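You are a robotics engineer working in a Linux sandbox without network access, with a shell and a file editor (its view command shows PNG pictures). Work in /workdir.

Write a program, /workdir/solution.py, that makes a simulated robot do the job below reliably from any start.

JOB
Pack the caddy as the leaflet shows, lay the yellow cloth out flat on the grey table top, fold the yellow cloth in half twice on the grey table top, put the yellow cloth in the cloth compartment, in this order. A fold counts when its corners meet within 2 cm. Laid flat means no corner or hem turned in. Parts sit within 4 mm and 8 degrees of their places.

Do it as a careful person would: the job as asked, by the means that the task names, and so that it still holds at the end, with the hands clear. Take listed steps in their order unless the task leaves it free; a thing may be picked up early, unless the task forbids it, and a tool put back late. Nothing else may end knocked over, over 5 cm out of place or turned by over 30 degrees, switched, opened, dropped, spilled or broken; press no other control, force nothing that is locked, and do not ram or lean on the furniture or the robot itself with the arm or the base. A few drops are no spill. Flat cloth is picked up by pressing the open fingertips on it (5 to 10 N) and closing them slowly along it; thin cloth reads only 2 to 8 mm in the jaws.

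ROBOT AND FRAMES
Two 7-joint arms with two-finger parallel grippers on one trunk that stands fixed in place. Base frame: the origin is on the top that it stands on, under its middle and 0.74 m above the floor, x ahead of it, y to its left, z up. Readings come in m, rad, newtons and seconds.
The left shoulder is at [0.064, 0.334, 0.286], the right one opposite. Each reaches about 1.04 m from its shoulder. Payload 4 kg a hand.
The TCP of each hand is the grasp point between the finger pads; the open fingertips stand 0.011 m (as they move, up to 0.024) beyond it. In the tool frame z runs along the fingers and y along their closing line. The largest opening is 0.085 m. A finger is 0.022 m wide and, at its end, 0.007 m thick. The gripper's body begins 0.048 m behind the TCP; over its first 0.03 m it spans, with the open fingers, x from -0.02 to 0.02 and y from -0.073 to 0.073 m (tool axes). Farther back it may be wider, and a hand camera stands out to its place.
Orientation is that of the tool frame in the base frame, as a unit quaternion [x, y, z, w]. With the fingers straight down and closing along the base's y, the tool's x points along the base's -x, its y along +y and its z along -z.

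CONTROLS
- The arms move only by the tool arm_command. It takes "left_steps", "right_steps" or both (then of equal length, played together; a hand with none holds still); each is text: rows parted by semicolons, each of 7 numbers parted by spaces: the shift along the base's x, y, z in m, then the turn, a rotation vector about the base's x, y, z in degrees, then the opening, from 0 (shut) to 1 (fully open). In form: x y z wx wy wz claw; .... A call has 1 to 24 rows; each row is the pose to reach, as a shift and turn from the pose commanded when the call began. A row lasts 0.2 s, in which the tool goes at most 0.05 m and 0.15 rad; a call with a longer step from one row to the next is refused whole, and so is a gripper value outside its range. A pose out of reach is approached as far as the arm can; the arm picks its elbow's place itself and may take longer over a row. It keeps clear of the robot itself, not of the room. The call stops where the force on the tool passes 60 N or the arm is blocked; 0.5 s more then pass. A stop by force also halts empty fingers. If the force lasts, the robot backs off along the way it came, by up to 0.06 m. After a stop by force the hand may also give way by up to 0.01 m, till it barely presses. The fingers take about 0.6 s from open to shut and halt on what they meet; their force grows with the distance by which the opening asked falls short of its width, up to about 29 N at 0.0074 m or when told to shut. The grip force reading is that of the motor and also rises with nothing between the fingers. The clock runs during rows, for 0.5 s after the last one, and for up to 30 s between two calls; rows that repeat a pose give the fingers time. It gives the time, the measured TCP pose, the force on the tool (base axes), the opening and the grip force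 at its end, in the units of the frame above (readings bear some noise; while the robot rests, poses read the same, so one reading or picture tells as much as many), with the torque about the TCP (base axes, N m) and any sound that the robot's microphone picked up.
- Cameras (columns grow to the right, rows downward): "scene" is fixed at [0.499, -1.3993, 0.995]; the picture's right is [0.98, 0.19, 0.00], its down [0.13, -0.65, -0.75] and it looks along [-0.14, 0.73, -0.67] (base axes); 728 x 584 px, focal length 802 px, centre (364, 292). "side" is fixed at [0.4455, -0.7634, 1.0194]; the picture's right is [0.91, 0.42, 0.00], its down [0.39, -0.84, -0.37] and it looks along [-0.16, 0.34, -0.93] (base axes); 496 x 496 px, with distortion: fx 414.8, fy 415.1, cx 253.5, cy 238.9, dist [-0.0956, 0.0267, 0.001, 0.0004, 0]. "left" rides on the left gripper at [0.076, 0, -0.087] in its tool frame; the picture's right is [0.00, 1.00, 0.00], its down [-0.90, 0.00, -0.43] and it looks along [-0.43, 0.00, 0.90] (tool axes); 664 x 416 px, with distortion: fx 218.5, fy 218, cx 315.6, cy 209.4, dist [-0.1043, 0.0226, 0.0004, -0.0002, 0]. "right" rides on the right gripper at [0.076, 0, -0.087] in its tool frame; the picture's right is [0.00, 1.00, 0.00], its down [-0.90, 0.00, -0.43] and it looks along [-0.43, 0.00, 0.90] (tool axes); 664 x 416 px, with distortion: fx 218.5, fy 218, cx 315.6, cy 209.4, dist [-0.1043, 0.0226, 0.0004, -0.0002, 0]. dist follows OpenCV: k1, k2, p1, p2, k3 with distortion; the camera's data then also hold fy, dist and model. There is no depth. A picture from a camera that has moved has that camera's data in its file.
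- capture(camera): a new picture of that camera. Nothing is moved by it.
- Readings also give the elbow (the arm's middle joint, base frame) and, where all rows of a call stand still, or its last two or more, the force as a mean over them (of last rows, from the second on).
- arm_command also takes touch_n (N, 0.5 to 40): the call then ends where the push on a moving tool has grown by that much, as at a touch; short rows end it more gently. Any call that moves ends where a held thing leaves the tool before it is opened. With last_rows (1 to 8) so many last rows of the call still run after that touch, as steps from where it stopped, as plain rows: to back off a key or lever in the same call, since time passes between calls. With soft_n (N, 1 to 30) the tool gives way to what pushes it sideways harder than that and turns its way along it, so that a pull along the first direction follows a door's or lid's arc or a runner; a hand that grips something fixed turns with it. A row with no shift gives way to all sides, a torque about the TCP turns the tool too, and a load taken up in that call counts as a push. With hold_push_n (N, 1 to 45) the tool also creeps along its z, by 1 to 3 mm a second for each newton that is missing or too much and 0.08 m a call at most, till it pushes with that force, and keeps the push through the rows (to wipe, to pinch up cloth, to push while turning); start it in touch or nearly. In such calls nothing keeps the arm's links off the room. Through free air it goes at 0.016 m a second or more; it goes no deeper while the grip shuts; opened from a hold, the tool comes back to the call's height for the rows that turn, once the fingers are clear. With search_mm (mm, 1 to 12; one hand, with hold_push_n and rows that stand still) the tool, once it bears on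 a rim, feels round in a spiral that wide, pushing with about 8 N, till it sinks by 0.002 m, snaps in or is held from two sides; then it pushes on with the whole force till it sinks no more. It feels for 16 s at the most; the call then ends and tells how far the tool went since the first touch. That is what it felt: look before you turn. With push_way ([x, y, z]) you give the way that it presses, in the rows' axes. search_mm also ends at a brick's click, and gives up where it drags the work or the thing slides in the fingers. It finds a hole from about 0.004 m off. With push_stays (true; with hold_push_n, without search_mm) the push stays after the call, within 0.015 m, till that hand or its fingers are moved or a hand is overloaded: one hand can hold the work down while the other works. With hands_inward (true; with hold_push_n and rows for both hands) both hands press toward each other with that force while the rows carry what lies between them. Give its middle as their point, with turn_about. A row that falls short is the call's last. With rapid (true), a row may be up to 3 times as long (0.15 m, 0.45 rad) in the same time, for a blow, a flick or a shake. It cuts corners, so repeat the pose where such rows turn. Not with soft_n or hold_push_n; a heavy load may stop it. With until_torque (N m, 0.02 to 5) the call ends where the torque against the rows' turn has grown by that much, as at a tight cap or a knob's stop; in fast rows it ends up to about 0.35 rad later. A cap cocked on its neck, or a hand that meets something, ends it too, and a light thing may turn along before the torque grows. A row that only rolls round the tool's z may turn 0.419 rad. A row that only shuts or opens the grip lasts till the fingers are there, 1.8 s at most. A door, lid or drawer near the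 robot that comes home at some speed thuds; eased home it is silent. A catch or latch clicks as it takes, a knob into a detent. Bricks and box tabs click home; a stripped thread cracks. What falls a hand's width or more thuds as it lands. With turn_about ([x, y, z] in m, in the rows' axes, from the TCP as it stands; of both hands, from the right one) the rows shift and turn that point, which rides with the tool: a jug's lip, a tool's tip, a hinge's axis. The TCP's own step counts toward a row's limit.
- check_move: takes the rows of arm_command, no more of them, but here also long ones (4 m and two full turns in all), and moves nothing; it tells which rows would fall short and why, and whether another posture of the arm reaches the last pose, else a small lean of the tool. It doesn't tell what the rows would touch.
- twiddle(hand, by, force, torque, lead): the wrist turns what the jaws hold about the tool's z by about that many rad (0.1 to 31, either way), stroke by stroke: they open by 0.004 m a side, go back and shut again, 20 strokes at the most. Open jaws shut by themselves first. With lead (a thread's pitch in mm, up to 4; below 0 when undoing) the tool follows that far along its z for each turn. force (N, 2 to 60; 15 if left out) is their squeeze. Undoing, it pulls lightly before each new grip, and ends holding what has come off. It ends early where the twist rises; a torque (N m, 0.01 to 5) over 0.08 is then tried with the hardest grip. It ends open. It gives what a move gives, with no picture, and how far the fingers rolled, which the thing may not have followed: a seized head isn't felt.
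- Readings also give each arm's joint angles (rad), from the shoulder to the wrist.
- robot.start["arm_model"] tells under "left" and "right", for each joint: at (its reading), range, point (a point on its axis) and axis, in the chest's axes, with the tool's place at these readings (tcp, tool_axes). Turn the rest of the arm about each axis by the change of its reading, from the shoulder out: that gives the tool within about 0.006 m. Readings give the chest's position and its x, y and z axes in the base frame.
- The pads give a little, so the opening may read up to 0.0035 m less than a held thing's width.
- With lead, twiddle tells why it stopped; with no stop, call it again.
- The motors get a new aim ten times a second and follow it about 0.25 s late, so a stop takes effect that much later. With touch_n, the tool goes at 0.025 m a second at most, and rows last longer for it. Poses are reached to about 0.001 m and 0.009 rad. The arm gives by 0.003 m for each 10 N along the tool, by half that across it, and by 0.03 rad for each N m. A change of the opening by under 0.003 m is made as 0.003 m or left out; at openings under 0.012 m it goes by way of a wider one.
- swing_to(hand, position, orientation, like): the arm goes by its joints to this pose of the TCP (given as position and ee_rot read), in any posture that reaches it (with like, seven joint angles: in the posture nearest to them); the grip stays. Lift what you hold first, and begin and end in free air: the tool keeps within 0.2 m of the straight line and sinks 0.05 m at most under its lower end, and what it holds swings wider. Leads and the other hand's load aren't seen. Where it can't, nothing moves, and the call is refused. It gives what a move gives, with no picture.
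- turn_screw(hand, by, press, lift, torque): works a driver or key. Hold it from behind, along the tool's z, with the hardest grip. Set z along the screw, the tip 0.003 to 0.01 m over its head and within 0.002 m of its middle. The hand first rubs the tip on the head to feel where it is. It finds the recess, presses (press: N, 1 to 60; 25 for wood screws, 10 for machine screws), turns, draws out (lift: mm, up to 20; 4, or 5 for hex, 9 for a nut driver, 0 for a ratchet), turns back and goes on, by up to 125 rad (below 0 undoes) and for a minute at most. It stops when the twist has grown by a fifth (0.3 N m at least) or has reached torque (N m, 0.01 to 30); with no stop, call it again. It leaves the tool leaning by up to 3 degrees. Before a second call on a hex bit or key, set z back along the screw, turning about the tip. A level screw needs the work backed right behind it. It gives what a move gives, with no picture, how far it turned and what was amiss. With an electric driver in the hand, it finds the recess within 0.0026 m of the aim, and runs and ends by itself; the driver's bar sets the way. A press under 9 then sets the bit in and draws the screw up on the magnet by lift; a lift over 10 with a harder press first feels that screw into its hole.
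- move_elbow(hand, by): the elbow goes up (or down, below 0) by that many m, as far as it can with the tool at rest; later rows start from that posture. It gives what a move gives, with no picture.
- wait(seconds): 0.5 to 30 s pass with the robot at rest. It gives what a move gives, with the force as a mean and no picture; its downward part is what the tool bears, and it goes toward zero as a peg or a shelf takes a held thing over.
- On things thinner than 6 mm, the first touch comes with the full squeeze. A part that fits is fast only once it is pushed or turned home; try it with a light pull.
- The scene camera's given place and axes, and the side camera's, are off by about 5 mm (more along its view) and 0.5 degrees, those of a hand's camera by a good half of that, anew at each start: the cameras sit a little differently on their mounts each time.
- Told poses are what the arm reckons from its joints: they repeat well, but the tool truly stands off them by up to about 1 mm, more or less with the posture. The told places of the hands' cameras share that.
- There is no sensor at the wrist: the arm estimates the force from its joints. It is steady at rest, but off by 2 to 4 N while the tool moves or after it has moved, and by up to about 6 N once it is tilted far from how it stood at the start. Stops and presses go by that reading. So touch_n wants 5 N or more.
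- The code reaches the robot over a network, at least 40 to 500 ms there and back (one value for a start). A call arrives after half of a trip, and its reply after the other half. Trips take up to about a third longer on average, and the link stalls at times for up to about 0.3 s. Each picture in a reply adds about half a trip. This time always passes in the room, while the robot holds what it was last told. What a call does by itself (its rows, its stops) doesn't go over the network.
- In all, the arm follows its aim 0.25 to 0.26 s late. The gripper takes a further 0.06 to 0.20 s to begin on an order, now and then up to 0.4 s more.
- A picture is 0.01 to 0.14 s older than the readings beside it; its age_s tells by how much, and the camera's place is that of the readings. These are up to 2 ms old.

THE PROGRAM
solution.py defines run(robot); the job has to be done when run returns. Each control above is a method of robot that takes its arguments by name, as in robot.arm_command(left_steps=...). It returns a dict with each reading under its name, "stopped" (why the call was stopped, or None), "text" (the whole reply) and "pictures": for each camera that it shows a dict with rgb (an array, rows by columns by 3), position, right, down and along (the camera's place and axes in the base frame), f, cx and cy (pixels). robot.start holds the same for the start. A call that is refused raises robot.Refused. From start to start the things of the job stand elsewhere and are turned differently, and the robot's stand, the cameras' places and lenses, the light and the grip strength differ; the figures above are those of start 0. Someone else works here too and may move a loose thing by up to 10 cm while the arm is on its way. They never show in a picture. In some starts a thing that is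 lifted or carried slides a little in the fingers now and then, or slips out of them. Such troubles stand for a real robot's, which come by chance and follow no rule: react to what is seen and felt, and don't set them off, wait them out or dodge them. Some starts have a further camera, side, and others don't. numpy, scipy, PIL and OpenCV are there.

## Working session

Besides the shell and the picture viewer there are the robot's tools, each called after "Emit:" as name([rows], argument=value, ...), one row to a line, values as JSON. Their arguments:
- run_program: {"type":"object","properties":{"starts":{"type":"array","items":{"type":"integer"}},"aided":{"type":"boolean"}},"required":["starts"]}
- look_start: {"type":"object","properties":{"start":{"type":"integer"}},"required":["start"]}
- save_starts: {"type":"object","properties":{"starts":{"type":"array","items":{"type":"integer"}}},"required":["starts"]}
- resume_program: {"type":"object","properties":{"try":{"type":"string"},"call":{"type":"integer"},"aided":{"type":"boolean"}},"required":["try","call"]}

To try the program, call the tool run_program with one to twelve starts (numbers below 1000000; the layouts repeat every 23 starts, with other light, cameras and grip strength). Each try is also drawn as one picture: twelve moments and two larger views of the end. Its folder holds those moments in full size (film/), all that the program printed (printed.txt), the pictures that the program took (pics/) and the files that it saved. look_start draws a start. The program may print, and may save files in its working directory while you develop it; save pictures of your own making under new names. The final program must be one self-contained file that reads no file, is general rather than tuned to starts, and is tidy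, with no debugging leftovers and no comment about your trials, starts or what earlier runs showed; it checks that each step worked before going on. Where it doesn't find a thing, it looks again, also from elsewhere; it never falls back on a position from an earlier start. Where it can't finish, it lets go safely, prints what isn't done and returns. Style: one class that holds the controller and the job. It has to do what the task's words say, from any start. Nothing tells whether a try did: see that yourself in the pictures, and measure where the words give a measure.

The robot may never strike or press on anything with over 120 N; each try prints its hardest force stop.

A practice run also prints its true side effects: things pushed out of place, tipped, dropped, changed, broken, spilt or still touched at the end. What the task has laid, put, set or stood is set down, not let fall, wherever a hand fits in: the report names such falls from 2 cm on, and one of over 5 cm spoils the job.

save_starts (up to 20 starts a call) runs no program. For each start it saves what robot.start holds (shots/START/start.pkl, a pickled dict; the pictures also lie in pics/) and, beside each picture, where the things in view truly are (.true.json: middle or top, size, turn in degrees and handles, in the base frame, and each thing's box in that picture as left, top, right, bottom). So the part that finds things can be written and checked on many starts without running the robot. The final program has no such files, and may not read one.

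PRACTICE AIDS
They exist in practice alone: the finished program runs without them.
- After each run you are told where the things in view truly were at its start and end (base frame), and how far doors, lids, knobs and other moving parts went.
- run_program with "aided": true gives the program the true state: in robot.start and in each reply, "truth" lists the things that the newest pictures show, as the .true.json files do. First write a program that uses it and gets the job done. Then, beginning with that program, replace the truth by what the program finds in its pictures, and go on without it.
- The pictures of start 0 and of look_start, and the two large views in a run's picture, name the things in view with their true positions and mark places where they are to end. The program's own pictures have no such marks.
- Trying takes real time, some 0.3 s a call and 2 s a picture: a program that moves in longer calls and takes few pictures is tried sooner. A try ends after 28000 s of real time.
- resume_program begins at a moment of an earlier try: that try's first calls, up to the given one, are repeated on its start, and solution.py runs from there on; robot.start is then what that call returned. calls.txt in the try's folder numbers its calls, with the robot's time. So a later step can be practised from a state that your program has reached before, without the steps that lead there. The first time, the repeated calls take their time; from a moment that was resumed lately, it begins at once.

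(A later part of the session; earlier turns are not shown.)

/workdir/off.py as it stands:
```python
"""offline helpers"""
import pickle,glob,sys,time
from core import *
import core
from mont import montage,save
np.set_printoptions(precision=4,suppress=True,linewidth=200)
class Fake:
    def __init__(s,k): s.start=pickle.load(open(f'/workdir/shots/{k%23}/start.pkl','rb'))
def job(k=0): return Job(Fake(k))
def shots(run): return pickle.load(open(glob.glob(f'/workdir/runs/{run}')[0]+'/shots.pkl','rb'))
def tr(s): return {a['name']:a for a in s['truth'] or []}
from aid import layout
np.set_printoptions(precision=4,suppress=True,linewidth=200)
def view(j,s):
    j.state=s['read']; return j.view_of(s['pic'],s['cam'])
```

```bash
cd /workdir && cat src/g_cloth.py src/h_flat.py
```

```text
    # ---- Seeing the cloth ----

    def see_cloth(self, height=0.34):
        """The cloth's outline on the table, anticlockwise, as points 2 mm apart, and a view of it."""
        self.rise(HANDS, HOVER)
        self.travel({"left": self.home("left")})
        spots = [np.median(self.cloth, 0), BENCH, *(BENCH + 0.25 * circle(5))]
        for _ in range(8):
            spot = spots.pop(0)
            span = np.arange(-0.4, 0.4, 0.001)
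            grid = level(np.dstack(np.meshgrid(span, span)) + spot, 0.002)
            yellow = seen = 0
            for view in self.views_round(spot, height):
                yellow = yellow + self.sample(view, self.evidence(view, "yellow"), grid)
                seen = seen + self.sample(view, view["free"], grid)
                mask = cv2.morphologyEx((yellow > 0).astype(np.uint8), cv2.MORPH_OPEN, np.ones((3, 3), np.uint8))
                contour = max(cv2.findContours(mask, cv2.RETR_EXTERNAL, cv2.CHAIN_APPROX_NONE)[0],
                              key=len, default=np.zeros((1, 1, 2), int))[:, 0]
                if len(contour) < 250:
                    break
                outline = grid[contour[:, 1], contour[:, 0], :2]
                if ndimage.minimum_filter(seen, 13)[contour[:, 1], contour[:, 0]].min() > 0.9:
                    self.cloth = evenly(ndimage.gaussian_filter1d(outline, 1.5, axis=0, mode="wrap"), 0.002)
                    return self.cloth, view
                if np.linalg.norm(outline.mean(0) - spot) > 0.1:
                    spots.insert(0, outline.mean(0))
                    break
            if not spots:
                break
        raise Unfinished("the cloth was not found")

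    # ---- Handling cloth ----

    def pinch(self, poses, slides, force=8):
        """Press open fingertips on the cloth and shut them slowly while the hands slide as given."""
        self.rise(HANDS, HOVER)
        idle = {hand: self.home(hand) for hand in HANDS if hand not in poses}
        if not ((not idle or self.travel(idle))
                and self.travel({hand: raised(pose, HOVER - pose[2]) for hand, pose in poses.items()})):
            return False
        self.move({hand: [raised(pose, 0.015), raised(pose, 0.004)] for hand, pose in poses.items()}, 0.03)
        self.play({hand: [self.pose(hand)] * 2 for hand in poses}, hold_push_n=force)
        count = int((min(pose[6] for pose in poses.values()) - 0.008) / 0.0036)
        paths = {}
        for hand, pose in poses.items():
            openings = np.r_[np.linspace(pose[6], 0.008, count + 1)[1:], 0]
            paths[hand] = np.tile(self.pose(hand), (len(openings), 1))
            paths[hand][:, :2] += np.outer(1 - openings / pose[6], slides[hand])
            paths[hand][:, 2] += tip_reach(openings) - tip_reach(pose[6])
            paths[hand][:, 6] = openings
        self.play(paths, hold_push_n=force)
        self.play({hand: [raised(self.pose(hand), 0.004)] * 2 for hand in poses})
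        return all(self.width(hand) > 0.0008 for hand in poses)

    def let_go(self, hands, opening=0.03, slides=None):
        """Open and rise. With slides the fingertips press as they open, which smooths the pleats out."""
        shares = np.r_[0, 0, np.linspace(0, 1, 7)[1:]] if slides else np.array([0.5, 1, 1])
        paths = {}
        for hand in hands:
            paths[hand] = np.tile(self.pose(hand), (len(shares), 1))
            paths[hand][:, 6] = shares * opening
            if slides:
                paths[hand][:, :2] += np.outer(shares, slides[hand])
        self.play(paths, **({"hold_push_n": 5} if slides else {}))
        self.rise(hands, HOVER)

    def track(self, hand, tips, yaws, opening, pitches):
        """Poses that take the fingertips along a line, pitched about the closing axis where needed."""
        pitches = np.asarray(pitches)
        poses = np.zeros((len(tips), len(pitches), 7))
        poses[..., 3] = yaws[:, None]
        poses[..., 4:6] = heading(yaws).T[:, None] * pitches[:, None]
        poses[0, :, 6] = opening
        turn = attitude(poses.reshape(-1, 7)).as_matrix().reshape(*poses.shape[:2], 3, 3)
        poses[..., :3] = tips[:, None] - turn[..., 2] * tip_reach(poses[..., 6:])
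        poses[..., 2] += np.abs(np.sin(pitches)) * FINGER_WIDTH / 2
        poses = self.unwound(hand, poses)
        slack = self.slack(hand, poses.reshape(-1, 7)).reshape(poses.shape[:2])
        cost = 20 * np.maximum(0.02 - slack, 0) + 0.05 * np.abs(pitches)
        change = 0.15 * np.abs(pitches[:, None] - pitches) + np.maximum(
            np.abs(pitches[:, None] - pitches) - 0.2, 0)
        total, came_from = cost[0], []
        for row in cost[1:]:
            came_from.append((total + change).argmin(1))
            total = (total + change).min(1) + row
        chosen = [total.argmin()]
        for links in came_from[::-1]:
            chosen.insert(0, links[chosen[0]])
        picked = np.arange(len(tips)), chosen
        return poses[picked], slack[picked].min(), total.min() / len(tips)

    def plan_hands(self, tips, yaws, openings, splay, flips):
        """The best poses for hands whose fingertips are to follow lines; each may be turned by the flips."""
        pitches = np.linspace(-0.6, 0.6, 9)
        options = []
        for hand in tips:
            options.append([])
            for flip in flips:
                allowed = pitches
                if splay:
                    outward = tips[hand][0, :2] - np.mean([line[0, :2] for line in tips.values()], 0)
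                    allowed = np.arange(splay, 0.61, 0.1) * np.sign(heading(yaws[hand][0] + flip) @ outward)
                options[-1].append(self.track(hand, tips[hand], yaws[hand] + flip, openings[hand], allowed))
        plans = []
        for choice in itertools.product(*options):
            paths = {hand: option[0] for hand, option in zip(tips, choice)}
            margin = min(option[1] for option in choice)
            if len(paths) == 2:
                margin = min(margin, self.apart(paths["left"], paths["right"]).min())
            plans.append((min(margin, 0.02) - 0.02 * sum(option[2] for option in choice), margin, paths))
        return max(plans, key=lambda plan: plan[0])

    def lay_lines(self, grips, centre, depth, place, turned, forward, drag=0.0, floor=0.0, lifted=0.0):
        """Fingertip lines and yaws that lift cloth by grips and draw it down on the table.

        The grips' middle ends at the place, moving in the direction forward, after they have
        been turned about it. The cloth hangs by the depth below them; its hem is first swept along the table by the drag.
        """
        held = {hand: grip.point + grip.slide for hand, grip in grips.items()}
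        middle = np.mean(list(held.values()), 0)
        top = max(depth + 0.04 + floor, lifted)
        halfway = place - forward * (depth + drag) / 2
        keys = [] if lifted else [(middle, 0, 0.05), ((middle + centre) / 2, 0, top * 0.55), (centre, 0, top)]
        keys += [(centre + (halfway - centre) * share, turned * share, top)
                 for share in np.linspace(0, 1, 2 + int(abs(turned) / 0.2))[1:]]
        keys += [(place - forward * back, turned, floor + height) for back, height in (
            (depth + drag + 0.01, depth + 0.04), (depth + drag + 0.005, depth + 0.01), (depth - 0.03, depth - 0.035),
            (0.035, 0.03), (0, 0.003))]
        tips, yaws = {}, {}
        for hand, point in held.items():
            tips[hand] = np.array([[*grips[hand].point, lifted]] + [
                [*placed(np.r_[spot, turn], 0.99 * (point - middle)), height] for spot, turn, height in keys])
            yaws[hand] = angle_of(across(grips[hand].closing)) + np.array([0] + [key[1] for key in keys])
        return tips, yaws

    def plan_lay(self, grips, centre, shape, drags=(0,), crosswise=True, splay=0.0, sequel=None, lifted=0.0):
        """Choose hands and a free place on the table for lifting the cloth by grips and laying it down.

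        The cloth comes to lie behind the grips, on the side where its centre is now. The shape lists
        points of the laid cloth, sideways and back from the grips, with the room each needs. If the
        cloth is lifted already, the grips are those of the left and the right hand.
        """
        points, depth = np.array([grip.point for grip in grips]), shape[:, 1].max()
        middle = points.mean(0)
        forward = unit(middle - centre)
        if len(grips) == 2:
            forward = across(unit(points[1] - points[0]))
            forward *= np.sign(forward @ (middle - centre))
        shifts = np.array(list(itertools.product(np.arange(-0.06, 0.08, 0.01), np.arange(-0.1, 0.09, 0.02))))
        candidates = []
        for angle, drag in itertools.product(np.radians(np.arange(0, 360, 15)), drags):
            ahead = heading(angle)
            turned = (angle - angle_of(forward) + np.pi) % (2 * np.pi) - np.pi
            if lifted and abs(turned) > 0.8:
                continue
            places = BENCH + shifts + ahead * depth / 2
            swept = np.r_[shape, shape[shape[:, 1] == depth] * (1, 1, 0) + (0, drag, 0)]
            outline = places[:, None] + swept[:, :1] * across(ahead) - swept[:, 1:2] * ahead
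            room = np.min([self.distance(level(outline, height)) - need
                           for height, need in ((0.0, 0.005), (0.09, swept[:, 2]))], (0, 2))
            worth = (np.minimum(room, 0) + 0.3 * np.clip(room, 0, 0.02) - 0.06 * np.linalg.norm(shifts, axis=1)
                     - 0.002 * abs(turned) - 0.015 * ahead[1 if crosswise else 0] ** 2 + 0.25 * drag)
            candidates += [(worth[k], places[k], ahead, turned, drag) for k in np.argsort(-worth)[:9:4]]
        best = None
        for worth, place, ahead, turned, drag in sorted(candidates, key=lambda item: -item[0])[:40]:
            if best and worth + 0.02 < best[0] + 0.003:
                break
            worth += sequel(place, ahead) if sequel else 0
            for hands in [HANDS] if lifted else itertools.permutations(HANDS, len(grips)):
                shared = dict(zip(hands, grips))
                tips, yaws = self.lay_lines(shared, centre, depth, place, turned, ahead, drag, lifted=lifted)
                if len(hands) == 2 and min(tips["left"][:, 1] - tips["right"][:, 1]) < -0.06:
                    continue
                score, margin, paths = self.plan_hands(
                    tips, yaws, {hand: grip.opening for hand, grip in shared.items()}, splay,
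                    (0,) if lifted else (0, np.pi))
                if best is None or worth + score > best[0]:
                    best = worth + score, {"paths": paths, "grips": shared, "margin": margin, "drag": drag,
                                           "place": place, "forward": ahead, "turned": turned}
        if best is None or best[1]["margin"] < -0.003:
            return None
        hovering = {hand: raised(path[0], HOVER - path[0][2]) for hand, path in best[1]["paths"].items()}
        return best[1] if lifted or self.route({hand: self.home(hand) for hand in HANDS}, hovering) else None

    def follow(self, plan, part, step):
        """Follow some of a plan's poses. A call ends early where the cloth leaves a hand; the rest still follows."""
        paths = {hand: path[part] for hand, path in plan["paths"].items()}
        if not self.move(paths, step):
            self.move({hand: path[-1] for hand, path in paths.items()}, step)
        return all(self.width(hand) > 0.0005 for hand in paths)

    def lift(self, plan):
        """Pinch at a plan's first poses and carry the cloth to above its place. Tells whether the grips hold."""
        return (self.pinch({hand: path[0] for hand, path in plan["paths"].items()},
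                           {hand: grip.slide for hand, grip in plan["grips"].items()})
                and self.follow(plan, slice(1, -5), 0.03))

    def lay(self, plan, spread=False):
        """Draw lifted cloth down on a plan's place and let go. Tells whether the grips held."""
        self.follow(plan, -5, 0.03)
        held = self.follow(plan, slice(-4, None), 0.022)
        self.cloth = (plan["place"] - plan["forward"] * 0.14)[None]
        slides = {hand: -placed(np.r_[0, 0, plan["turned"]], grip.slide) for hand, grip in plan["grips"].items()}
        self.let_go(list(plan["paths"]), 0.04, slides if spread and held else None)
        return held

    # ---- Laying the cloth flat ----

    def tip_grip(self, corner):
        """A grip across a corner of any shape."""
        inward = heading(angle_of(corner.edges[0]) + corner.angle / 2)
        return Grip(corner.point + 0.022 * inward, across(inward), 0.04, np.zeros(2))

    def corner_grip(self, corner, other):
        """A grip on a corner that, where it can, pleats the edge toward another corner and turns nothing in."""
        which = np.argmax(corner.edges @ (other.point - corner.point))
        edge = corner.edges[which]
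        if abs(corner.angle - np.pi / 2) > 0.4 or edge @ unit(other.point - corner.point) < 0.9:
            return self.tip_grip(corner)
        inward = across(edge) * (1 - 2 * which)
        return Grip(corner.point + 0.025 * edge + 0.012 * inward, edge, 0.036, 0.018 * edge)

    def hanging_shape(self, span):
        """The outline that the cloth is laid down in from grips so far apart, with the room each point needs."""
        if span == 0:
            return np.array([(0, 0, 0.06), (0.07, 0.2, 0.01), (-0.07, 0.2, 0.01), (0.07, 0.3, 0.01),
                             (-0.07, 0.3, 0.01), (0, 0.39, 0.06)])
        if span > 0.31:
            return np.array([(0.2, 0, 0.05), (-0.2, 0, 0.05), (0, 0, 0.01), (0.1, 0.1, 0.01),
                             (-0.1, 0.1, 0.01), (0, 0.2, 0.06)])
        return np.array([(side * CLOTH_SIDE / 2, back * (CLOTH_SIDE - 0.01) / 2, 0.05 if side and back != 1 else 0.01)
                         for side in (-1, 0, 1) for back in (0, 1, 2)])

    def plan_airing(self, corners, centre):
        """A plan to lift the cloth by one corner or two and to lay it down again."""
        if len(corners) == 1:
            grip = self.tip_grip(corners[0])
            return self.plan_lay([grip], grip.point + self.FLIP * 0.1 * across(grip.closing) * -1, self.hanging_shape(0), crosswise=False)
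        grips = [self.corner_grip(*pair) for pair in (corners, corners[::-1])]
        line = grips[1].point - grips[0].point
        side = across(unit(line))
        aside = (centre - grips[0].point) @ side
        centres = [centre] if abs(aside) > 0.04 else [centre + (sign * 0.005 - aside) * side for sign in (1, -1)]
        plans = [self.plan_lay(grips, spot, self.hanging_shape(np.linalg.norm(line)), self.DRAGS) for spot in centres]
        return max(filter(None, plans), key=lambda plan: min(plan["margin"], 0.015) + 0.005 * plan["forward"][0],
                   default=None)

    def stretch(self, plan):
        """Draw the hands apart till the cloth between them is taut, and plan anew how to lay it down."""
        poses = {hand: self.pose(hand) for hand in HANDS}
        line = (tip_of(poses["left"]) - tip_of(poses["right"]))[:2]
        ways = {hand: np.r_[sign * unit(line), np.zeros(5)] for hand, sign in zip(HANDS, (1, -1))}
        steps = np.arange(0.002, max(0.38 - np.linalg.norm(line), 0.006) / 2, 0.002)
        paths = {hand: poses[hand] + np.outer(steps, ways[hand]) for hand in HANDS}
        count = max(np.r_[np.minimum(*(self.slack(hand, paths[hand]) for hand in HANDS)) > 0, False].argmin(), 1)
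        self.play({hand: path[:count] for hand, path in paths.items()}, touch_n=6)
        self.move({hand: self.pose(hand) - 0.004 * ways[hand] for hand in HANDS})
        tips = np.array([tip_of(self.pose(hand)) for hand in HANDS])
        grips = [Grip(tip[:2] - placed(np.r_[0, 0, plan["turned"]], plan["grips"][hand].slide),
                      -across(heading(self.pose(hand)[3])), 0.0, placed(np.r_[0, 0, plan["turned"]], plan["grips"][hand].slide))
                 for hand, tip in zip(HANDS, tips)]
        self.span = np.linalg.norm(tips[0] - tips[1])
        return self.plan_lay(grips, tips[:, :2].mean(0) - 0.01 * plan["forward"], self.hanging_shape(self.span), self.DRAGS,
                             lifted=tips[:, 2].mean()) or plan

    def shake(self, plan):
        swings = np.outer((0.05, -0.05, 0.05, -0.05, 0.02, 0, 0, 0, 0), np.r_[plan["forward"], np.zeros(5)])
        self.play({hand: self.pose(hand) + swings for hand in plan["paths"]}, rapid=True)

    def air(self, plan):
        """Lift the cloth, stretch it if both hands hold it, and lay it down. Tells whether the grips held."""
        hands = list(plan["paths"])
        if not self.pinch({hand: path[0] for hand, path in plan["paths"].items()},
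                          {hand: grip.slide for hand, grip in plan["grips"].items()}):
            self.let_go(hands, 0.04)
            return False
        if self.follow(plan, slice(1, -5), 0.03) and len(hands) == 2:
            plan = self.stretch(plan)
            self.follow(plan, slice(1, -5), 0.03)
        if self.SHAKE:
            self.shake(plan)
        self.plan = plan
        self.released = np.array([tip_of(path[-1])[:2] for path in plan["paths"].values()])
        return self.lay(plan, spread=True)

    def rate_corner(self, view, outline, corner):
        """The log of the chance that a corner of the outline is one of the cloth's own, lying alone.

        Such a corner is smooth, stands out from the heap and casts no shadow on the table.
        """
        span = np.arange(-0.06, 0.0601, 0.001)
        offsets = np.dstack(np.meshgrid(span, span))
        reach = np.linalg.norm(offsets, axis=2)
        light = np.log(self.sample(view, view["rgb"][..., :2].sum(2, np.float32), level(corner.point + offsets, 0.002)) + 5)
        cloth = cv2.fillPoly(np.zeros(reach.shape, np.uint8), [np.int32(1000 * (outline - corner.point) + 60.5)], 1)
        inside, outside = ndimage.distance_transform_edt(cloth) > 3.5, ndimage.distance_transform_edt(1 - cloth)
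        rim, table = (outside > 3) & (outside < 7) & (reach < 0.03), (outside > 18) & (outside < 28) & (reach < 0.05)
        shadow = np.median(light[table]) - np.median(light[rim])
        smooth = ndimage.gaussian_filter(light * inside, 2) / (ndimage.gaussian_filter(inside * 1.0, 2) + 1e-6)
        rough = np.log(np.hypot(*np.gradient(smooth))[inside & (reach < 0.05)].mean() + 0.001) + 4.4
        odds = (0.6 - 13 * np.clip(shadow, 0, 0.3) - 1.6 * rough + 3 * np.clip(np.pi / 2 - corner.angle, -0.3, 0.3)
                + 12 * (min(np.linalg.norm(corner.point - middle_of(outline)), 0.18) - 0.13) + 10 * (min(*corner.lengths, 0.1) - 0.03))
        return -np.logaddexp(0, -np.nan_to_num(odds, nan=-3)) - 0.1 * rough

    def beside(self, outline, corner, way):
        """A spot on the outline a little way from a corner, as a corner to grip."""
        index = np.linalg.norm(outline - corner.point, axis=1).argmin() + 30 * way
        behind, point, ahead = outline[(index + np.array([-10, 0, 10])) % len(outline)]
        edges = np.array([unit(ahead - point), unit(behind - point)])
        return Corner(point, edges, np.zeros(2), (angle_of(edges[1]) - angle_of(edges[0])) % (2 * np.pi))

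    def choices(self, view, outline, stuck):
        """The corners to lift the cloth by, one or two at a time, with the most promising first."""
        share = area_of(outline) / CLOTH_SIDE ** 2
        rated = [(self.rate_corner(view, outline, corner), corner) for corner in corners_of(outline)]
        options = [(rate - 1 - (len(self.released) == 1) - 20 * max(share - 0.45, 0) + 5 * stuck, [corner]) for rate, corner in rated]
        for (rate, corner), (other_rate, other) in itertools.combinations(sorted(rated, key=lambda item: -item[0]), 2):
            line = other.point - corner.point
            length = np.linalg.norm(line)
            worth = rate + other_rate
            again = [np.linalg.norm(self.released - end.point, axis=1).min(initial=1) < 0.06 for end in (corner, other)]
            worth -= 0.15 * sum(again) + (1.5 if share < 0.6 else 0) * (all(again) and len(self.released) == 2)
            if length > 0.32:
                options += [(worth - 0.7 - 20 * max(share - 0.5, 0), [corner, self.beside(outline, other, way)]) for way in (1, -1)]
            elif length > 0.12:
                sides = (outline - corner.point) @ across(unit(line))
                bulge = min(sides.max(), -sides.min())
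                options.append((worth + 1.5 * np.exp(-((length - CLOTH_SIDE) / 0.035) ** 2 - (bulge / 0.03) ** 2), [corner, other]))
        return [option[1] for option in sorted(options, key=lambda option: self.dice.normal(0, 0.1) - option[0])]
```

```bash
cd /workdir && cat src/a_head.py src/b_geom.py src/c_control.py
```

```text
"""Pack the optics caddy, lay the cloth out flat, fold it twice and stow it.

A pose is the array [x, y, z, yaw, lean_x, lean_y, opening] of a hand's TCP. At yaw 0 the fingers
point down and close along y, and the hand's camera looks ahead along x. The lean is the angle by
which the wrist is tipped away from the vertical, as a vector on the table.
"""
import collections
import itertools

import cv2
import numpy as np
from scipy import ndimage, optimize
from scipy.spatial.transform import Rotation

HANDS = ("left", "right")
OPEN = 0.085
UPPER_ARM, FOREARM, HAND_LENGTH = 0.42, 0.314, 0.31
TIP = 0.024                     # shut fingertips stand this far beyond the TCP
FINGER_WIDTH = 0.022
ROW_SHIFT, ROW_TURN, ROWS_A_CALL = 0.047, 0.14, 24

# The hand as balls in the tool frame: x, y, z, radius, growth of y with the opening.
HAND_BALLS = np.array(
    [(0, s * y, z, r, s * k) for s in (1, -1) for y, z, r, k in (
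        (0.003, 0.008, 0.011, 0.5), (0.008, -0.015, 0.014, 0.5),
        (0.022, -0.04, 0.019, 0.33), (0.043, -0.068, 0.021, 0.1))]
    + [(0, 0, -0.09, 0.04, 0), (0, 0, -0.135, 0.046, 0), (0, 0, -0.19, 0.046, 0),
       (0, 0, -0.25, 0.048, 0), (0, 0, -0.31, 0.052, 0), (-0.035, 0, -0.1, 0.028, 0),
       (0.075, 0, -0.1, 0.028, 0), (0.055, 0.02, -0.16, 0.032, 0),
       (0.055, -0.02, -0.16, 0.032, 0)])

# Colours, once the table is made neutral: hue and its tolerance in degrees, usual saturation.
COLOURS = {"red": (6, 10, 0.7), "orange": (23, 7, 0.66), "tan": (31, 7, 0.48),
           "yellow": (46, 10, 0.66), "green": (124, 25, 0.42), "teal": (177, 20, 0.36),
           "glass": (211, 10, 0.4), "blue": (223, 14, 0.52), "paper": (35, 25, 0.1)}

# A part has a hole in the caddy (x, y, radius), is held with the fingertips at a height where it
# has a width, and is made of turned pieces (from height, to height, their radii, colour).
Part = collections.namedtuple("Part", "hole tips width pieces radius height")
# A corner of the cloth's outline: its two edges' directions and straight lengths, and the angle between.
Corner = collections.namedtuple("Corner", "point edges lengths angle")
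# A grip on cloth: the fingers' middle, their closing direction, their opening, the hand's slide as they shut.
Grip = collections.namedtuple("Grip", "point closing opening slide")
Sighting = collections.namedtuple("Sighting", "foot axis total share")


def turned(hole, tips, width, *pieces):
    return Part(np.array(hole), tips, width, pieces,
                max(piece[3] for piece in pieces), pieces[-1][1])


# The leaflet's steps in their order.
PARTS = {
    "orange cover glass pot": turned(
        (0.1197, -0.0634, 0.0205), 0.0235, 0.041,
        (0, 0.0245, 0.02, 0.02, "white"), (0.0245, 0.036, 0.0205, 0.0205, "orange")),
    "blue cover glass pot": turned(
        (0.1197, -0.002, 0.0205), 0.0235, 0.041,
        (0, 0.025, 0.02, 0.02, "white"), (0.025, 0.036, 0.0205, 0.0205, "blue")),
    "magnifying loupe": turned(
        (0.0622, -0.0714, 0.019), 0.0305, 0.028,
        (0, 0.022, 0.0185, 0.0185, None), (0.022, 0.0285, 0.0185, 0.0185, "dark"),
        (0.0285, 0.044, 0.0132, 0.0132, "dark"), (0.044, 0.044, 0.011, 0.011, "glass")),
    "lens brush": turned(
        (0.0602, -0.0298, 0.0115), 0.025, 0.022,
        (0, 0.0405, 0.0104, 0.0104, "tan"), (0.0405, 0.048, 0.0065, 0.0065, "white"),
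        (0.048, 0.0685, 0.0065, 0.0085, "dark"), (0.0685, 0.074, 0.0085, 0.0075, "dark")),
    "swab tube": turned(
        (0.0602, 0.0168, 0.0145), 0.048, 0.0285,
        (0, 0.028, 0.014, 0.014, "white"), (0.028, 0.066, 0.013, 0.013, "green"),
        (0.066, 0.08, 0.014, 0.014, "green")),
    "lens cleaner bottle": turned(
        (0.0602, 0.0673, 0.0175), 0.036, 0.034,
        (0, 0.0223, 0.017, 0.017, "white"), (0.0223, 0.0528, 0.016, 0.016, "teal"),
        (0.0528, 0.062, 0.016, 0.016, "white"), (0.062, 0.088, 0.0095, 0.0095, "white")),
    "air blower": turned(
        (0.1177, 0.0614, 0.0225), 0.024, 0.048,
        (0, 0.015, 0.0208, 0.0228, "red"), (0.015, 0.033, 0.0228, 0.024, "red"),
        (0.033, 0.05, 0.024, 0.0215, "red"), (0.05, 0.0705, 0.0215, 0.008, "red"),
        (0.0705, 0.098, 0.0045, 0.0018, "dark")),
}
CLOTH_SIDE = 0.285
CADDY_SIZE = np.array([0.316, 0.204, 0.028])
CADDY_FLOOR, FOAM_TOP, FOAM_FROM = 0.006, 0.0255, 0.034
BAY_MIDDLE, BAY_SIZE = np.array([-0.0615, 0]), np.array([0.184, 0.196])     # the cloth compartment
LEAFLET_SIZE, LEAFLET_LEAN = np.array([0.42, 0.193, 0.265]), np.radians(26)
WALL = (np.pi / 4, 0.44)         # the direction of the wall behind the table, and its distance
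TABLE_FRONT = -0.24             # where the table's front edge is, in that direction
BENCH = np.array([0.22, 0.0])   # where both hands reach best
UP, LEVEL_WAYS = np.eye(3)[2], np.eye(3)[:2]
HOVER = 0.11                    # the hands' height over cloth before they come down and after they let go
LOOK_HEIGHT = 0.36              # clear of everything on the table
# Spots to look at, along the wall and toward it, and the way to face, which together cover the table.
LOOKOUTS = ((0.62, -0.03, 90), (0.3, 0.12, 180), (0.8, -0.08, 120), (0.45, -0.12, 40), (0.7, 0.1, 330))


def unit(vector):
    return np.asarray(vector, float) / max(np.linalg.norm(vector), 1e-9)


def heading(angle):
    return np.array([np.cos(angle), np.sin(angle)])


def angle_of(vector):
    return np.arctan2(vector[1], vector[0])


def across(vector):
    return np.array([-vector[1], vector[0]])


def raised(pose, height):
    return pose + np.array([0, 0, height, 0, 0, 0, 0])


def attitude(poses):
    """The tool's rotation at one pose or many."""
    yaw, lean_x, lean_y = np.moveaxis(np.asarray(poses)[..., 3:6], -1, 0)
    zero = np.zeros_like(yaw)
    lean = Rotation.from_rotvec(np.stack([-lean_y, lean_x, zero], -1))
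    return lean * Rotation.from_quat(np.stack([-np.sin(yaw / 2), np.cos(yaw / 2), zero, zero], -1))


def tip_reach(opening):
    """How far the fingertips stand beyond the TCP; they swing on links as they open."""
    link = 0.0571
    return TIP - link * (1 - np.sqrt(1 - (opening / 2 / link - 0.094) ** 2))


def tip_pose(point, yaw, lean=(0, 0), opening=0.0):
    """The pose that puts the lowest edge of the fingertips at a point's height, over it."""
    pose = np.array([*point, yaw, *lean, opening], float)
    turn = attitude(pose).as_matrix()
    pose[:3] -= turn[:, 2] * tip_reach(opening)
    pose[2] += abs(turn[2, 0]) * FINGER_WIDTH / 2 + abs(turn[2, 1]) * opening / 2
    return pose


def tip_of(pose):
    return pose[:3] + attitude(pose).apply([0, 0, tip_reach(pose[6])])


def wrist_of(poses):
    return poses[..., :3] - attitude(poses).apply([0, 0, HAND_LENGTH])


def level(points, height):
    """Points on the table, set at a height."""
    points = np.asarray(points, float)
    return np.concatenate([points, np.full((*points.shape[:-1], 1), height)], -1)


def circle(count):
    return heading(np.linspace(0, 2 * np.pi, count, endpoint=False)).T


def placed(frame, points):
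    """Points given in a frame (x, y, yaw), on the table."""
    axis = heading(frame[2])
    return frame[:2] + np.asarray(points) @ np.array([axis, across(axis)])


def from_box(beyond):
    """The signed distance from a box, given how far a point is beyond each pair of its sides."""
    return np.linalg.norm(np.maximum(beyond, 0), axis=-1) + np.minimum(beyond.max(-1), 0)


def evenly(loop, spacing):
    """Evenly spaced points round a closed line, anticlockwise."""
    loop = np.r_[loop, loop[:1]][::1 if cv2.contourArea(loop.astype(np.float32), True) > 0 else -1]
    way = np.r_[0, np.cumsum(np.linalg.norm(np.diff(loop, axis=0), axis=1))]
    return np.stack([np.interp(np.arange(0, way[-1], spacing), way, values) for values in loop.T], 1)


def area_of(outline):
    return cv2.contourArea(outline.astype(np.float32))


def middle_of(outline):
    moments = cv2.moments(1000 * outline.astype(np.float32))
    return np.array([moments["m10"], moments["m01"]]) / moments["m00"] / 1000


def corners_of(outline):
    """The corners that point out of an outline with points 2 mm apart."""
    def angle(ahead, behind):
        return (angle_of(behind) - angle_of(ahead)) % (2 * np.pi)

    angles = angle((np.roll(outline, -12, 0) - outline).T, (np.roll(outline, 12, 0) - outline).T)
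    corners = []
    for index in np.flatnonzero((angles == ndimage.minimum_filter1d(angles, 21, mode="wrap")) & (angles < 2.4)):
        edges, lengths = [], []
        for way in (1, -1):
            leg = outline[(index + way * np.arange(3, 220)) % len(outline)]
            edges.append(unit(leg[22] - leg[0]))
            count = 5
            while count < len(leg) and np.abs(
                    (leg[:count] - leg[0]) @ across(unit(leg[count] - leg[0]))).max() < 0.008:
                count += 2
            lengths.append(np.linalg.norm(leg[count - 2] - outline[index]))
        corners.append(Corner(outline[index], np.array(edges), np.array(lengths), angle(*edges)))
    return corners


def climb(score, start, steps, halvings):
    """Pattern search for the parameters with the highest score, and that score."""
    best, value = np.array(start, float), score(np.array(start, float))
    moves = np.concatenate([np.diag(steps), -np.diag(steps)])
    for _ in range(halvings):
        for _ in range(12):
            before = value
            for move in moves:
                trial = score(best + move)
                if trial > value:
                    best, value = best + move, trial
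            if value == before:
                break
        moves /= 2
    return best, value


class Unfinished(Exception):
    """A step of the job could not be done."""


class Job:
    """The robot's controller, its sight, and the steps of the job."""

    def __init__(self, robot):
        self.robot = robot
        self.state = robot.start
        chest = np.array(robot.start["chest position"])
        self.shoulder = {}
        for hand in HANDS:
            points = robot.start["arm_model"][hand]["point"]
            self.shoulder[hand] = chest + [points[0][0], points[0][1], points[1][2]]
        self.opening = {hand: min(robot.start[hand + "_width"], OPEN) for hand in HANDS}
        self.mount = {hand: np.zeros(6) for hand in HANDS}
        self.leaflet = None
        self.caddy = None
        self.parts = {}
        self.packed = []
        self.fallen = {}
        self.held = None
        self.cloth = None
        self.released = np.zeros((0, 2))
        self.dice = np.random.default_rng(0)
        self.grey = {}

    # ---- Poses and clearance ----

    def bearing(self, hand, poses):
        """The direction from the shoulder to the wrist."""
        poses = np.asarray(poses)
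        wrist = poses[..., :2] + HAND_LENGTH * poses[..., 4:6] - self.shoulder[hand][:2]
        return np.arctan2(wrist[..., 1], wrist[..., 0])

    def unwound(self, hand, poses):
        """The same poses with whole turns added, so that the first lies in the wrist's range."""
        poses = np.array(poses, float)
        first = poses.reshape(-1, 7)[0]
        poses[..., 3] -= 2 * np.pi * np.floor((first[3] - self.bearing(hand, first)) / (2 * np.pi))
        return poses

    def pose(self, hand):
        turn = Rotation.from_quat(self.state[hand + "_ee_rot"])
        back = -turn.apply([0, 0, 1])
        lean = unit(back[:2]) * np.arctan2(np.hypot(back[0], back[1]), back[2])
        ahead = (Rotation.from_rotvec([lean[1], -lean[0], 0]) * turn).apply([-1, 0, 0])
        return self.unwound(
            hand, [*self.state[hand + "_position"], angle_of(ahead), *lean, self.opening[hand]])

    def elbows(self, hand, wrists, swivel=0.0):
        """Where the elbow is for each place of the wrist, when swung by an angle from its highest."""
        shoulder = self.shoulder[hand]
        span = np.linalg.norm(wrists - shoulder, axis=-1, keepdims=True)
        along = (wrists - shoulder) / span
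        side = np.cross(UP, along)
        side /= np.linalg.norm(side, axis=-1, keepdims=True)
        foot = np.minimum((span ** 2 + UPPER_ARM ** 2 - FOREARM ** 2) / (2 * span), UPPER_ARM)
        outward = np.cross(along, side) * np.cos(swivel) + side * np.sin(swivel)
        return shoulder + along * foot + outward * np.sqrt(UPPER_ARM ** 2 - foot ** 2)

    def swivel(self, hand):
        """The angle by which the elbow is swung to the left now."""
        angles = np.radians(np.arange(-90, 91))
        places = self.elbows(hand, wrist_of(self.pose(hand)), angles[:, None])
        return angles[np.linalg.norm(places - self.state[hand + "_elbow"], axis=1).argmin()]

    def body(self, hand, poses):
        """Balls that cover the hand and the arm, elbow up: centres for each pose, radii, and the arm's span."""
        local = np.repeat(HAND_BALLS[None, :, :3], len(poses), 0)
        local[..., 1] += poses[:, 6:7] * HAND_BALLS[:, 4]
        centres = poses[:, None, :3] + local @ attitude(poses).as_matrix().transpose(0, 2, 1)
        wrist = wrist_of(poses)
        elbow = self.elbows(hand, wrist)
        forearm = [wrist + (elbow - wrist) * share for share in (0.25, 0.5, 0.75, 1)]
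        return (np.concatenate([centres, np.stack(forearm, 1)], 1), np.r_[HAND_BALLS[:, 3], 0.05, 0.05, 0.055, 0.065],
                np.linalg.norm(wrist - self.shoulder[hand], axis=1))

    def distance(self, points, skip=()):
        """How far points are from the robot's columns and from what stands on the table."""
        flat, height = points[..., :2], points[..., 2]

        def upright(gap, top):
            return np.where((gap > 0) & (height > top), np.hypot(gap, height - top),
                            np.maximum(gap, height - top))

        columns = [((0, 0), 0.052, 0.11), ((-0.03, 0), 0.04, 0.6)]
        columns += [(shoulder[:2], 0.05, 0.34) for shoulder in self.shoulder.values()]
        for name, foot, axis in self.parts_over_caddy((name, *stance) for name, stance in self.parts.items()):
            if name not in skip:
                part = PARTS[name]
                ends = foot + np.outer((0, 0.5, 1), axis) * part.height
                top = ends[:, 2].max() + part.radius * np.hypot(*axis[:2])
                columns += [(end[:2], part.radius, top) for end in ends[:1 if abs(axis[2]) > 0.99 else 3]]
        gaps = [upright(np.linalg.norm(flat - middle, axis=-1) - radius, top)
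                for middle, radius, top in columns]
        if self.caddy is not None and "caddy" not in skip:
            local = self.in_caddy(flat)
            gap = np.maximum(from_box(np.abs(local) - CADDY_SIZE[:2] / 2),
                             -from_box(np.abs(local - BAY_MIDDLE) - BAY_SIZE / 2))
            gaps.append(upright(gap, CADDY_SIZE[2]))
        if self.leaflet is not None:
            gaps.append(self.room_distance(points))
        return np.min(gaps, 0)

    def slack(self, hand, poses, skip=()):
        """For each pose the least margin, in m, to obstacles, to the reach and to the wrist's stop."""
        poses = np.atleast_2d(poses)
        centres, radii, span = self.body(hand, poses)
        clear = (self.distance(centres, skip) - radii).min(1)
        floor = (centres[:, 8:, 2] - radii[8:]).min(1)
        twist = np.pi - np.abs(poses[:, 3] - self.bearing(hand, poses) - np.pi)
        return np.min([clear, floor, span - 0.25, 0.73 - span, (twist - 0.3) * 0.15], 0)

    def apart(self, left, right):
        """The gap between the two arms, pose by pose."""
        a, a_radii, _ = self.body("left", np.atleast_2d(left))
        b, b_radii, _ = self.body("right", np.atleast_2d(right))
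        gaps = np.linalg.norm(a[:, :, None] - b[:, None], axis=-1) - a_radii[:, None] - b_radii
        return gaps.min((1, 2))

    def margin(self, paths, skip=(), standing=None):
        """The least margin along the paths of one hand or both; a hand with none stands still."""
        both = {**(standing or {hand: self.pose(hand) for hand in HANDS}), **paths}
        return min(self.apart(both["left"], both["right"]).min(),
                   *(self.slack(hand, path, skip).min() for hand, path in paths.items()))

    # ---- Motion ----

    def between(self, hand, start, goal, shares, swing):
        """Poses on the way to a goal: straight, or swinging round the shoulder."""
        poses = start + np.outer(shares, goal - start)
        if swing:
            a, b = start[:2] - self.shoulder[hand][:2], goal[:2] - self.shoulder[hand][:2]
            radius = np.interp(shares, (0, 1), (np.linalg.norm(a), np.linalg.norm(b)))
            angle = np.interp(shares, (0, 1), (angle_of(a), angle_of(b)))
            poses[:, :2] = self.shoulder[hand][:2] + (radius * heading(angle)).T
        return poses

    def rows(self, waypoints, step=ROW_SHIFT, swing=False, starts=None):
        """Cut the waypoints of one hand or both into rows that begin at the starts, or at the present poses."""
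        at = starts or {hand: self.pose(hand) for hand in waypoints}
        paths = {hand: [] for hand in waypoints}
        for goals in zip(*(np.atleast_2d(points) for points in waypoints.values())):
            goals = dict(zip(waypoints, goals))
            count = 1
            for hand, goal in goals.items():
                poses = self.between(hand, at[hand], goal, np.linspace(0, 1, 9), swing)
                turns = attitude(poses[1:]) * attitude(poses[:-1]).inv()
                count = max(count, 8 * np.linalg.norm(np.diff(poses[:, :3], axis=0), axis=1).max() / step,
                            8 * turns.magnitude().max() / ROW_TURN)
            shares = np.linspace(0, 1, int(np.ceil(count)) + 1)[1:]
            for hand, goal in goals.items():
                paths[hand].append(self.between(hand, at[hand], goal, shares, swing))
            at = goals
        return {hand: np.concatenate(legs) for hand, legs in paths.items()}

    def play(self, paths, **options):
        """Send rows to the arms. Tells whether they ran to their end."""
        done, count = 0, max(len(path) for path in paths.values())
        while done < count:
            chunk = np.array_split(np.arange(done, count), -((done - count) // ROWS_A_CALL))[0]
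            if "left" in paths and not options:
                chunk = chunk[:self.keep_elbow_off_wall(np.asarray(paths["left"])[chunk])]
            done += len(chunk)
            steps = {}
            for hand, path in paths.items():
                poses = np.asarray(path)[chunk]
                turns = attitude(poses) * Rotation.from_quat(self.state[hand + "_ee_rot"]).inv()
                table = np.c_[poses[:, :3] - self.state[hand + "_position"],
                              turns.as_rotvec(degrees=True), np.clip(poses[:, 6] / OPEN, 0, 1)]
                steps[hand + "_steps"] = "; ".join(
                    " ".join(f"{value:.5f}" for value in row) for row in table)
            try:
                self.state = self.robot.arm_command(**steps, **options)
            except self.robot.Refused:
                return False
            self.opening.update({hand: path[chunk[-1]][6] for hand, path in paths.items()})
            if self.state["stopped"]:
                return False
        return True

    def keep_elbow_off_wall(self, poses):
        """Raise the left elbow if it is about to swing near the wall. Tells how many poses it may follow."""
        def clear():
            elbows = self.elbows("left", wrist_of(poses), self.swivel("left"))
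            return np.r_[elbows[:, :2] @ heading(WALL[0]) < WALL[1] - 0.1, False].argmin()

        if clear() < min(len(poses), 3) and self.swivel("left") > 0.08:
            self.raise_elbow("left")
        return max(clear(), 3)

    def raise_elbow(self, hand):
        try:
            self.state = self.robot.move_elbow(hand=hand, by=0.2)
        except self.robot.Refused:
            pass

    def untwist(self, hand):
        """Bring an arm that has wound itself up back to its plain posture. The hand must be high and empty."""
        angles, pose = self.state[hand + "_joint angles"], self.pose(hand)
        if abs(angles[2]) < 0.5 or pose[2] < 0.33:
            return
        sense, bearing = (-1 if hand == "left" else 1), self.bearing(hand, pose)
        like = [sense * bearing, 0.1, 0, angles[3], 0, np.pi - 0.1 - angles[3], sense * (pose[3] - bearing - np.pi)]
        try:
            self.state = self.robot.swing_to(hand=hand, position=list(self.state[hand + "_position"]),
                                             orientation=list(self.state[hand + "_ee_rot"]),
                                             like=[float(angle) for angle in like])
        except self.robot.Refused:
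            self.raise_elbow(hand)

    def move(self, waypoints, step=ROW_SHIFT, **options):
        return self.play(self.rows(waypoints, step), **options)

    def rise(self, hands, height):
        """Go straight up till the TCP is at least this high."""
        poses = {hand: self.pose(hand) for hand in hands}
        low = {hand: raised(pose, height - pose[2]) for hand, pose in poses.items()
               if pose[2] < height - 0.003}
        return not low or self.move(low)

    def home(self, hand):
        """A pose beside the robot that leaves the cloth and the other arm free."""
        away = -0.6 if hand == "left" else -0.15
        place = self.shoulder[hand][:2] + 0.29 * heading(away)
        return self.unwound(hand, [*place, 0.36, away + 2.3, 0, 0, self.opening[hand]])

    def route(self, starts, goals):
        """Rows through free air that take hands from their starts to their goals; None if no way is clear."""
        ends = {**starts, **goals}

        def margin(poses):
            return self.margin({hand: poses[hand] for hand in goals}, standing=starts)

        needed = min(0.02, margin(starts), margin(ends)) - 0.003
        best = None
        for height, first in itertools.product((0, 0.2, 0.28, 0.36), (None, *HANDS)):
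            if first and len(goals) == 1:
                continue
            waypoints = {}
            for hand in goals:
                start, end = (raised(pose, max(height - pose[2], 0))
                              for pose in (starts[hand], ends[hand]))
                middle = [] if first is None else [end if hand == first else start]
                waypoints[hand] = ([start, *middle, end, ends[hand]] if height
                                   else [*middle, end])
            paths = self.rows(waypoints, swing=True, starts=starts)
            if best is None or margin(paths) > best[0] + 0.002:
                best = margin(paths), paths
            if best[0] >= needed:
                break
        return best[1] if best[0] >= min(needed, 0) - 0.005 else None

    def travel(self, goals, detour=True):
        """Take hands through free air to their goals, by way of their homes if need be."""
        goals = {hand: self.unwound(hand, goal) for hand, goal in goals.items()}
        paths = self.route({hand: self.pose(hand) for hand in HANDS}, goals)
        if paths is None:
            return detour and self.go_home() and self.travel(goals, False)
        played = self.play(paths)
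        for hand in goals:
            if hand == "left" or self.held is None:
                self.untwist(hand)
        return played and all(np.linalg.norm(self.pose(hand)[:3] - goal[:3]) < 0.01 for hand, goal in goals.items())

    def go_home(self):
        return any(all(self.travel({hand: self.home(hand) for hand in hands}, False) for hands in order)
                   for order in ([HANDS], [["right"], ["left"]], [["left"], ["right"]]))

    def width(self, hand):
        return self.state[hand + "_width"]
```

```bash
cd /workdir && cat solution.py | head -80; cat aid.py; cat lab.py; python3 sv.py 9 180 037
```

```text
import sys; sys.path.insert(0,'/workdir')
from lab import *
def see(d,tag):
    d.tag=tag; o,v=d.see_cloth(); d.tag=''; d.shots[-1]['outline']=o
    print(f"{tag} a{area_of(o)/.285**2:.2f}",end=' ')
    return o,v
class D(Dev):
    def lay(s,plan,**k):
        s.tag='hang'; s.robot.capture(camera='scene'); s.tag=''; return Dev.lay(s,plan,**k)
def job(d):
    d.survey(); rng=np.random.default_rng(my_start()); hist=[]; avoid=None
    for i in range(9):
        o,v=see(d,f'S{i}'); a=area_of(o)/.285**2; hist.append(a); shot=d.shots[-1]
        if i==8: break
        d.FLIP=(1,-1)[my_start()%2]; d.SHAKE=rng.integers(2); d.DRAGS=((0,),(.02,.04,.06))[int(rng.integers(3)>0)]
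        stuck=a<.6 and len(hist)>2 and max(hist[-2:])<hist[-3]+.05
        if stuck: hist=[]
        for n,pick in enumerate(d.choices(v,o,stuck)[:8]):
            plan=d.plan_airing(pick,middle_of(o))
            if plan: break
        C=d.own(); ids=''.join(str(np.linalg.norm(C-k.point,axis=1).argmin()) if np.linalg.norm(C-k.point,axis=1).min()<.02 else '-' for k in pick)
        shot['grips']=list(plan['grips'].values()); d.span=0; d.plan=plan
        r=d.air(plan); p=d.plan; print(f"#{n}[{ids}] s{d.span*100:.0f} f{np.degrees(angle_of(p['forward'])):.0f} d{p['drag']*100:.0f}"+' shake'*d.SHAKE+' flip'*(len(pick)==1 and d.FLIP<0),'' if r else 'FAIL',end='| ')
def run(robot): main(robot,job,D)
"""dev subclass: logging, truth"""
import sys, time, pickle, traceback
from core import *
import core
np.set_printoptions(precision=3,suppress=True,linewidth=200)
class Tap:
    def __init__(s,robot,job): s._r=robot; s._j=job; s.start=robot.start; s.Refused=robot.Refused; s.n=0
    def __getattr__(s,k):
        f=getattr(s._r,k)
        def g(**kw):
            t=time.time(); r=f(**kw); s.n+=1; j=s._j
            if 'truth' in r and k=='capture': j.truth.update({a['name']:a for a in r['truth']})
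            if k=='capture':
                c=kw['camera']; j.shots.append(dict(cam=c,tag=j.tag,pic=r['pictures'][c],truth=r.get('truth'),n=s.n,mount=j.mount.get(c,np.zeros(6)).copy(),read={a:b for a,b in j.state.items() if a not in('pictures','truth','arm_model','text')},marks=[]))
                cl={a['name']:a for a in r.get('truth') or []}.get('yellow cloth')
                j.log(f'[{s.n}] cap {len(j.shots)-1} {c} {j.tag}',cl and (cl['own_corners'],cl['lies_open']) or '')
            elif 'left_position' in r:
                for h in HANDS:
                    if h+'_steps' in kw or kw.get('hand')==h:
                        j.log(f"[{s.n}] {k[:5] if k!='arm_command' else ''} t={r['time']:.0f} rt={time.time()-t:.0f} {h[0]} n={kw.get(h+'_steps','').count(';')+1} p={r[h+'_position']} F={r[h+'_wrist_force']} w={r[h+'_width']} g={r[h+'_grip_force']} q={np.round(r[h+'_joint angles'],1).tolist()} ev={(r[h+'_elbow'][0]+r[h+'_elbow'][1])*.707:.2f} {str(r['stopped'] or '')[:100]}")
            return r
        return g
class Dev(Job):
    def __init__(s,robot):
        s.LOG=open('log.txt','w'); s.shots=[]; s.tag=''; s.truth={a['name']:a for a in robot.start.get('truth') or []}
        st=dict(robot.start)
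        if 'arm_model' not in st:
            S=pickle.load(open('/workdir/shots/1/start.pkl','rb')); st['arm_model']=S['arm_model']; st['chest position']=S['chest position']
        t=Tap(robot,s); t.start=st
        Job.__init__(s,t)
        for h in HANDS:
            if st[h+'_grip_force']>8: s.opening[h]=0.0
    def log(s,*a): print(*a,file=s.LOG,flush=True)
    def note(s,*a): s.log('##',*a)
    def cap(s,c,tag): s.tag=tag; v=s.look(c); s.tag=''; return v
    def own(s): return np.array(s.truth['yellow cloth']['own_corners'])[:,:2]
    def dump(s): pickle.dump(s.shots,open('shots.pkl','wb'))
def main(robot,job,cls=Dev):
    d=cls(robot)
    try: job(d)
    except Exception: traceback.print_exc()
    d.dump()
def true_room(d,T):
    l=T['leaflet']; ex=heading(np.radians(l['yaw'])); c=np.array(l['centre'][:2])-ex*.21-across(ex)*.0965
    d.leaflet=np.r_[c,np.radians(l['yaw'])]
    cd=T['optics caddy']; d.caddy=np.array([*cd['centre'][:2],np.radians(cd['yaw'])])
def layout(k):
    import json
    T={}
    for c in('scene','left','right','side'):
        for t in json.load(open(f'/workdir/shots/{k%23}/pics/000_{c}.true.json'))['things']: T[t['name']]=t
    return T
def my_start():
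    import os,re
    return int(re.search(r'start(\d+)',os.getcwd()).group(1))
"""cloth experiments"""
from aid import *
def next_exp():
    import os
    q=open('/workdir/queue.txt').read().split()
    open('/workdir/queue.txt','w').write(' '.join(q[1:])); print('EXP',q[0]); return q[0]
def corners(d,tag,cam='scene'):
    d.tag=tag; r=d.robot.capture(camera=cam); d.tag=''
    c=d.truth['yellow cloth']; C=np.array(c['own_corners'])
    print(tag,np.round(C*1000).astype(int).tolist(),c['lies_open'],'w',[round(d.width(h)*1000,1) for h in HANDS]); return C
def spec(point,closing,w,slide=(0,0),lean=(0,0),flip=False,roll=0):
    """point: where the fingers' middle starts"""
    yaw=angle_of(closing)-np.pi/2+np.pi*flip
    p=tip_pose([*point,0],yaw,np.array(lean)+np.array(closing)*roll,w)
    return p,np.array(slide,float)
def gather(d,specs,force=7,step=0.0036,tag=None,travel=True):
    poses={h:d.unwound(h,s[0]) for h,s in specs.items()}
    if travel:
        assert d.travel({h:raised(p,.07) for h,p in poses.items()}),'travel'
    d.move({h:raised(p,.003) for h,p in poses.items()})
    n=max(int((p[6]-.008)/step) for p in poses.values()); paths={}
    for h,p in poses.items():
        ws=np.r_[p[6],p[6],np.linspace(p[6],.008,n+1)[1:],0]; q=np.tile(d.pose(h),(len(ws),1)); q[:,6]=ws
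        q[:,:2]+=np.outer(1-ws/p[6],specs[h][1]); q[:,2]+=tip_reach(ws)-tip_reach(p[6]); paths[h]=q
    d.play({h:q[:2] for h,q in paths.items()},hold_push_n=force)
    for h,q in paths.items(): q[:,2]+=d.pose(h)[2]-q[0,2]
    d.play({h:q[2:] for h,q in paths.items()},hold_push_n=force)
    print('shut',[round(d.width(h)*1000,1) for h in specs],end=' ')
    d.play({h:[raised(d.pose(h),.002)]*2 for h in specs})
    print([round(d.width(h)*1000,1) for h in specs])
def follow(d,base,keys,fwd,step=0.022):
    return d.move({h:np.array([p+[*(fwd*a),z,0,0,0,0] for a,z in keys]) for h,p in base.items()},step)
def look_at(d,c,tag,z=.22,yaw=0):
    d.rise(HANDS,.15)
    d.travel({'left':d.home('left'),'right':d.viewpoint('right',c,z,yaw)}); return corners(d,tag,'right')
def spread(C):
    D=np.linalg.norm(C[:,None,:2]-C[None,:,:2],axis=2); print('max corner gap',round(D.max()*1000))
```

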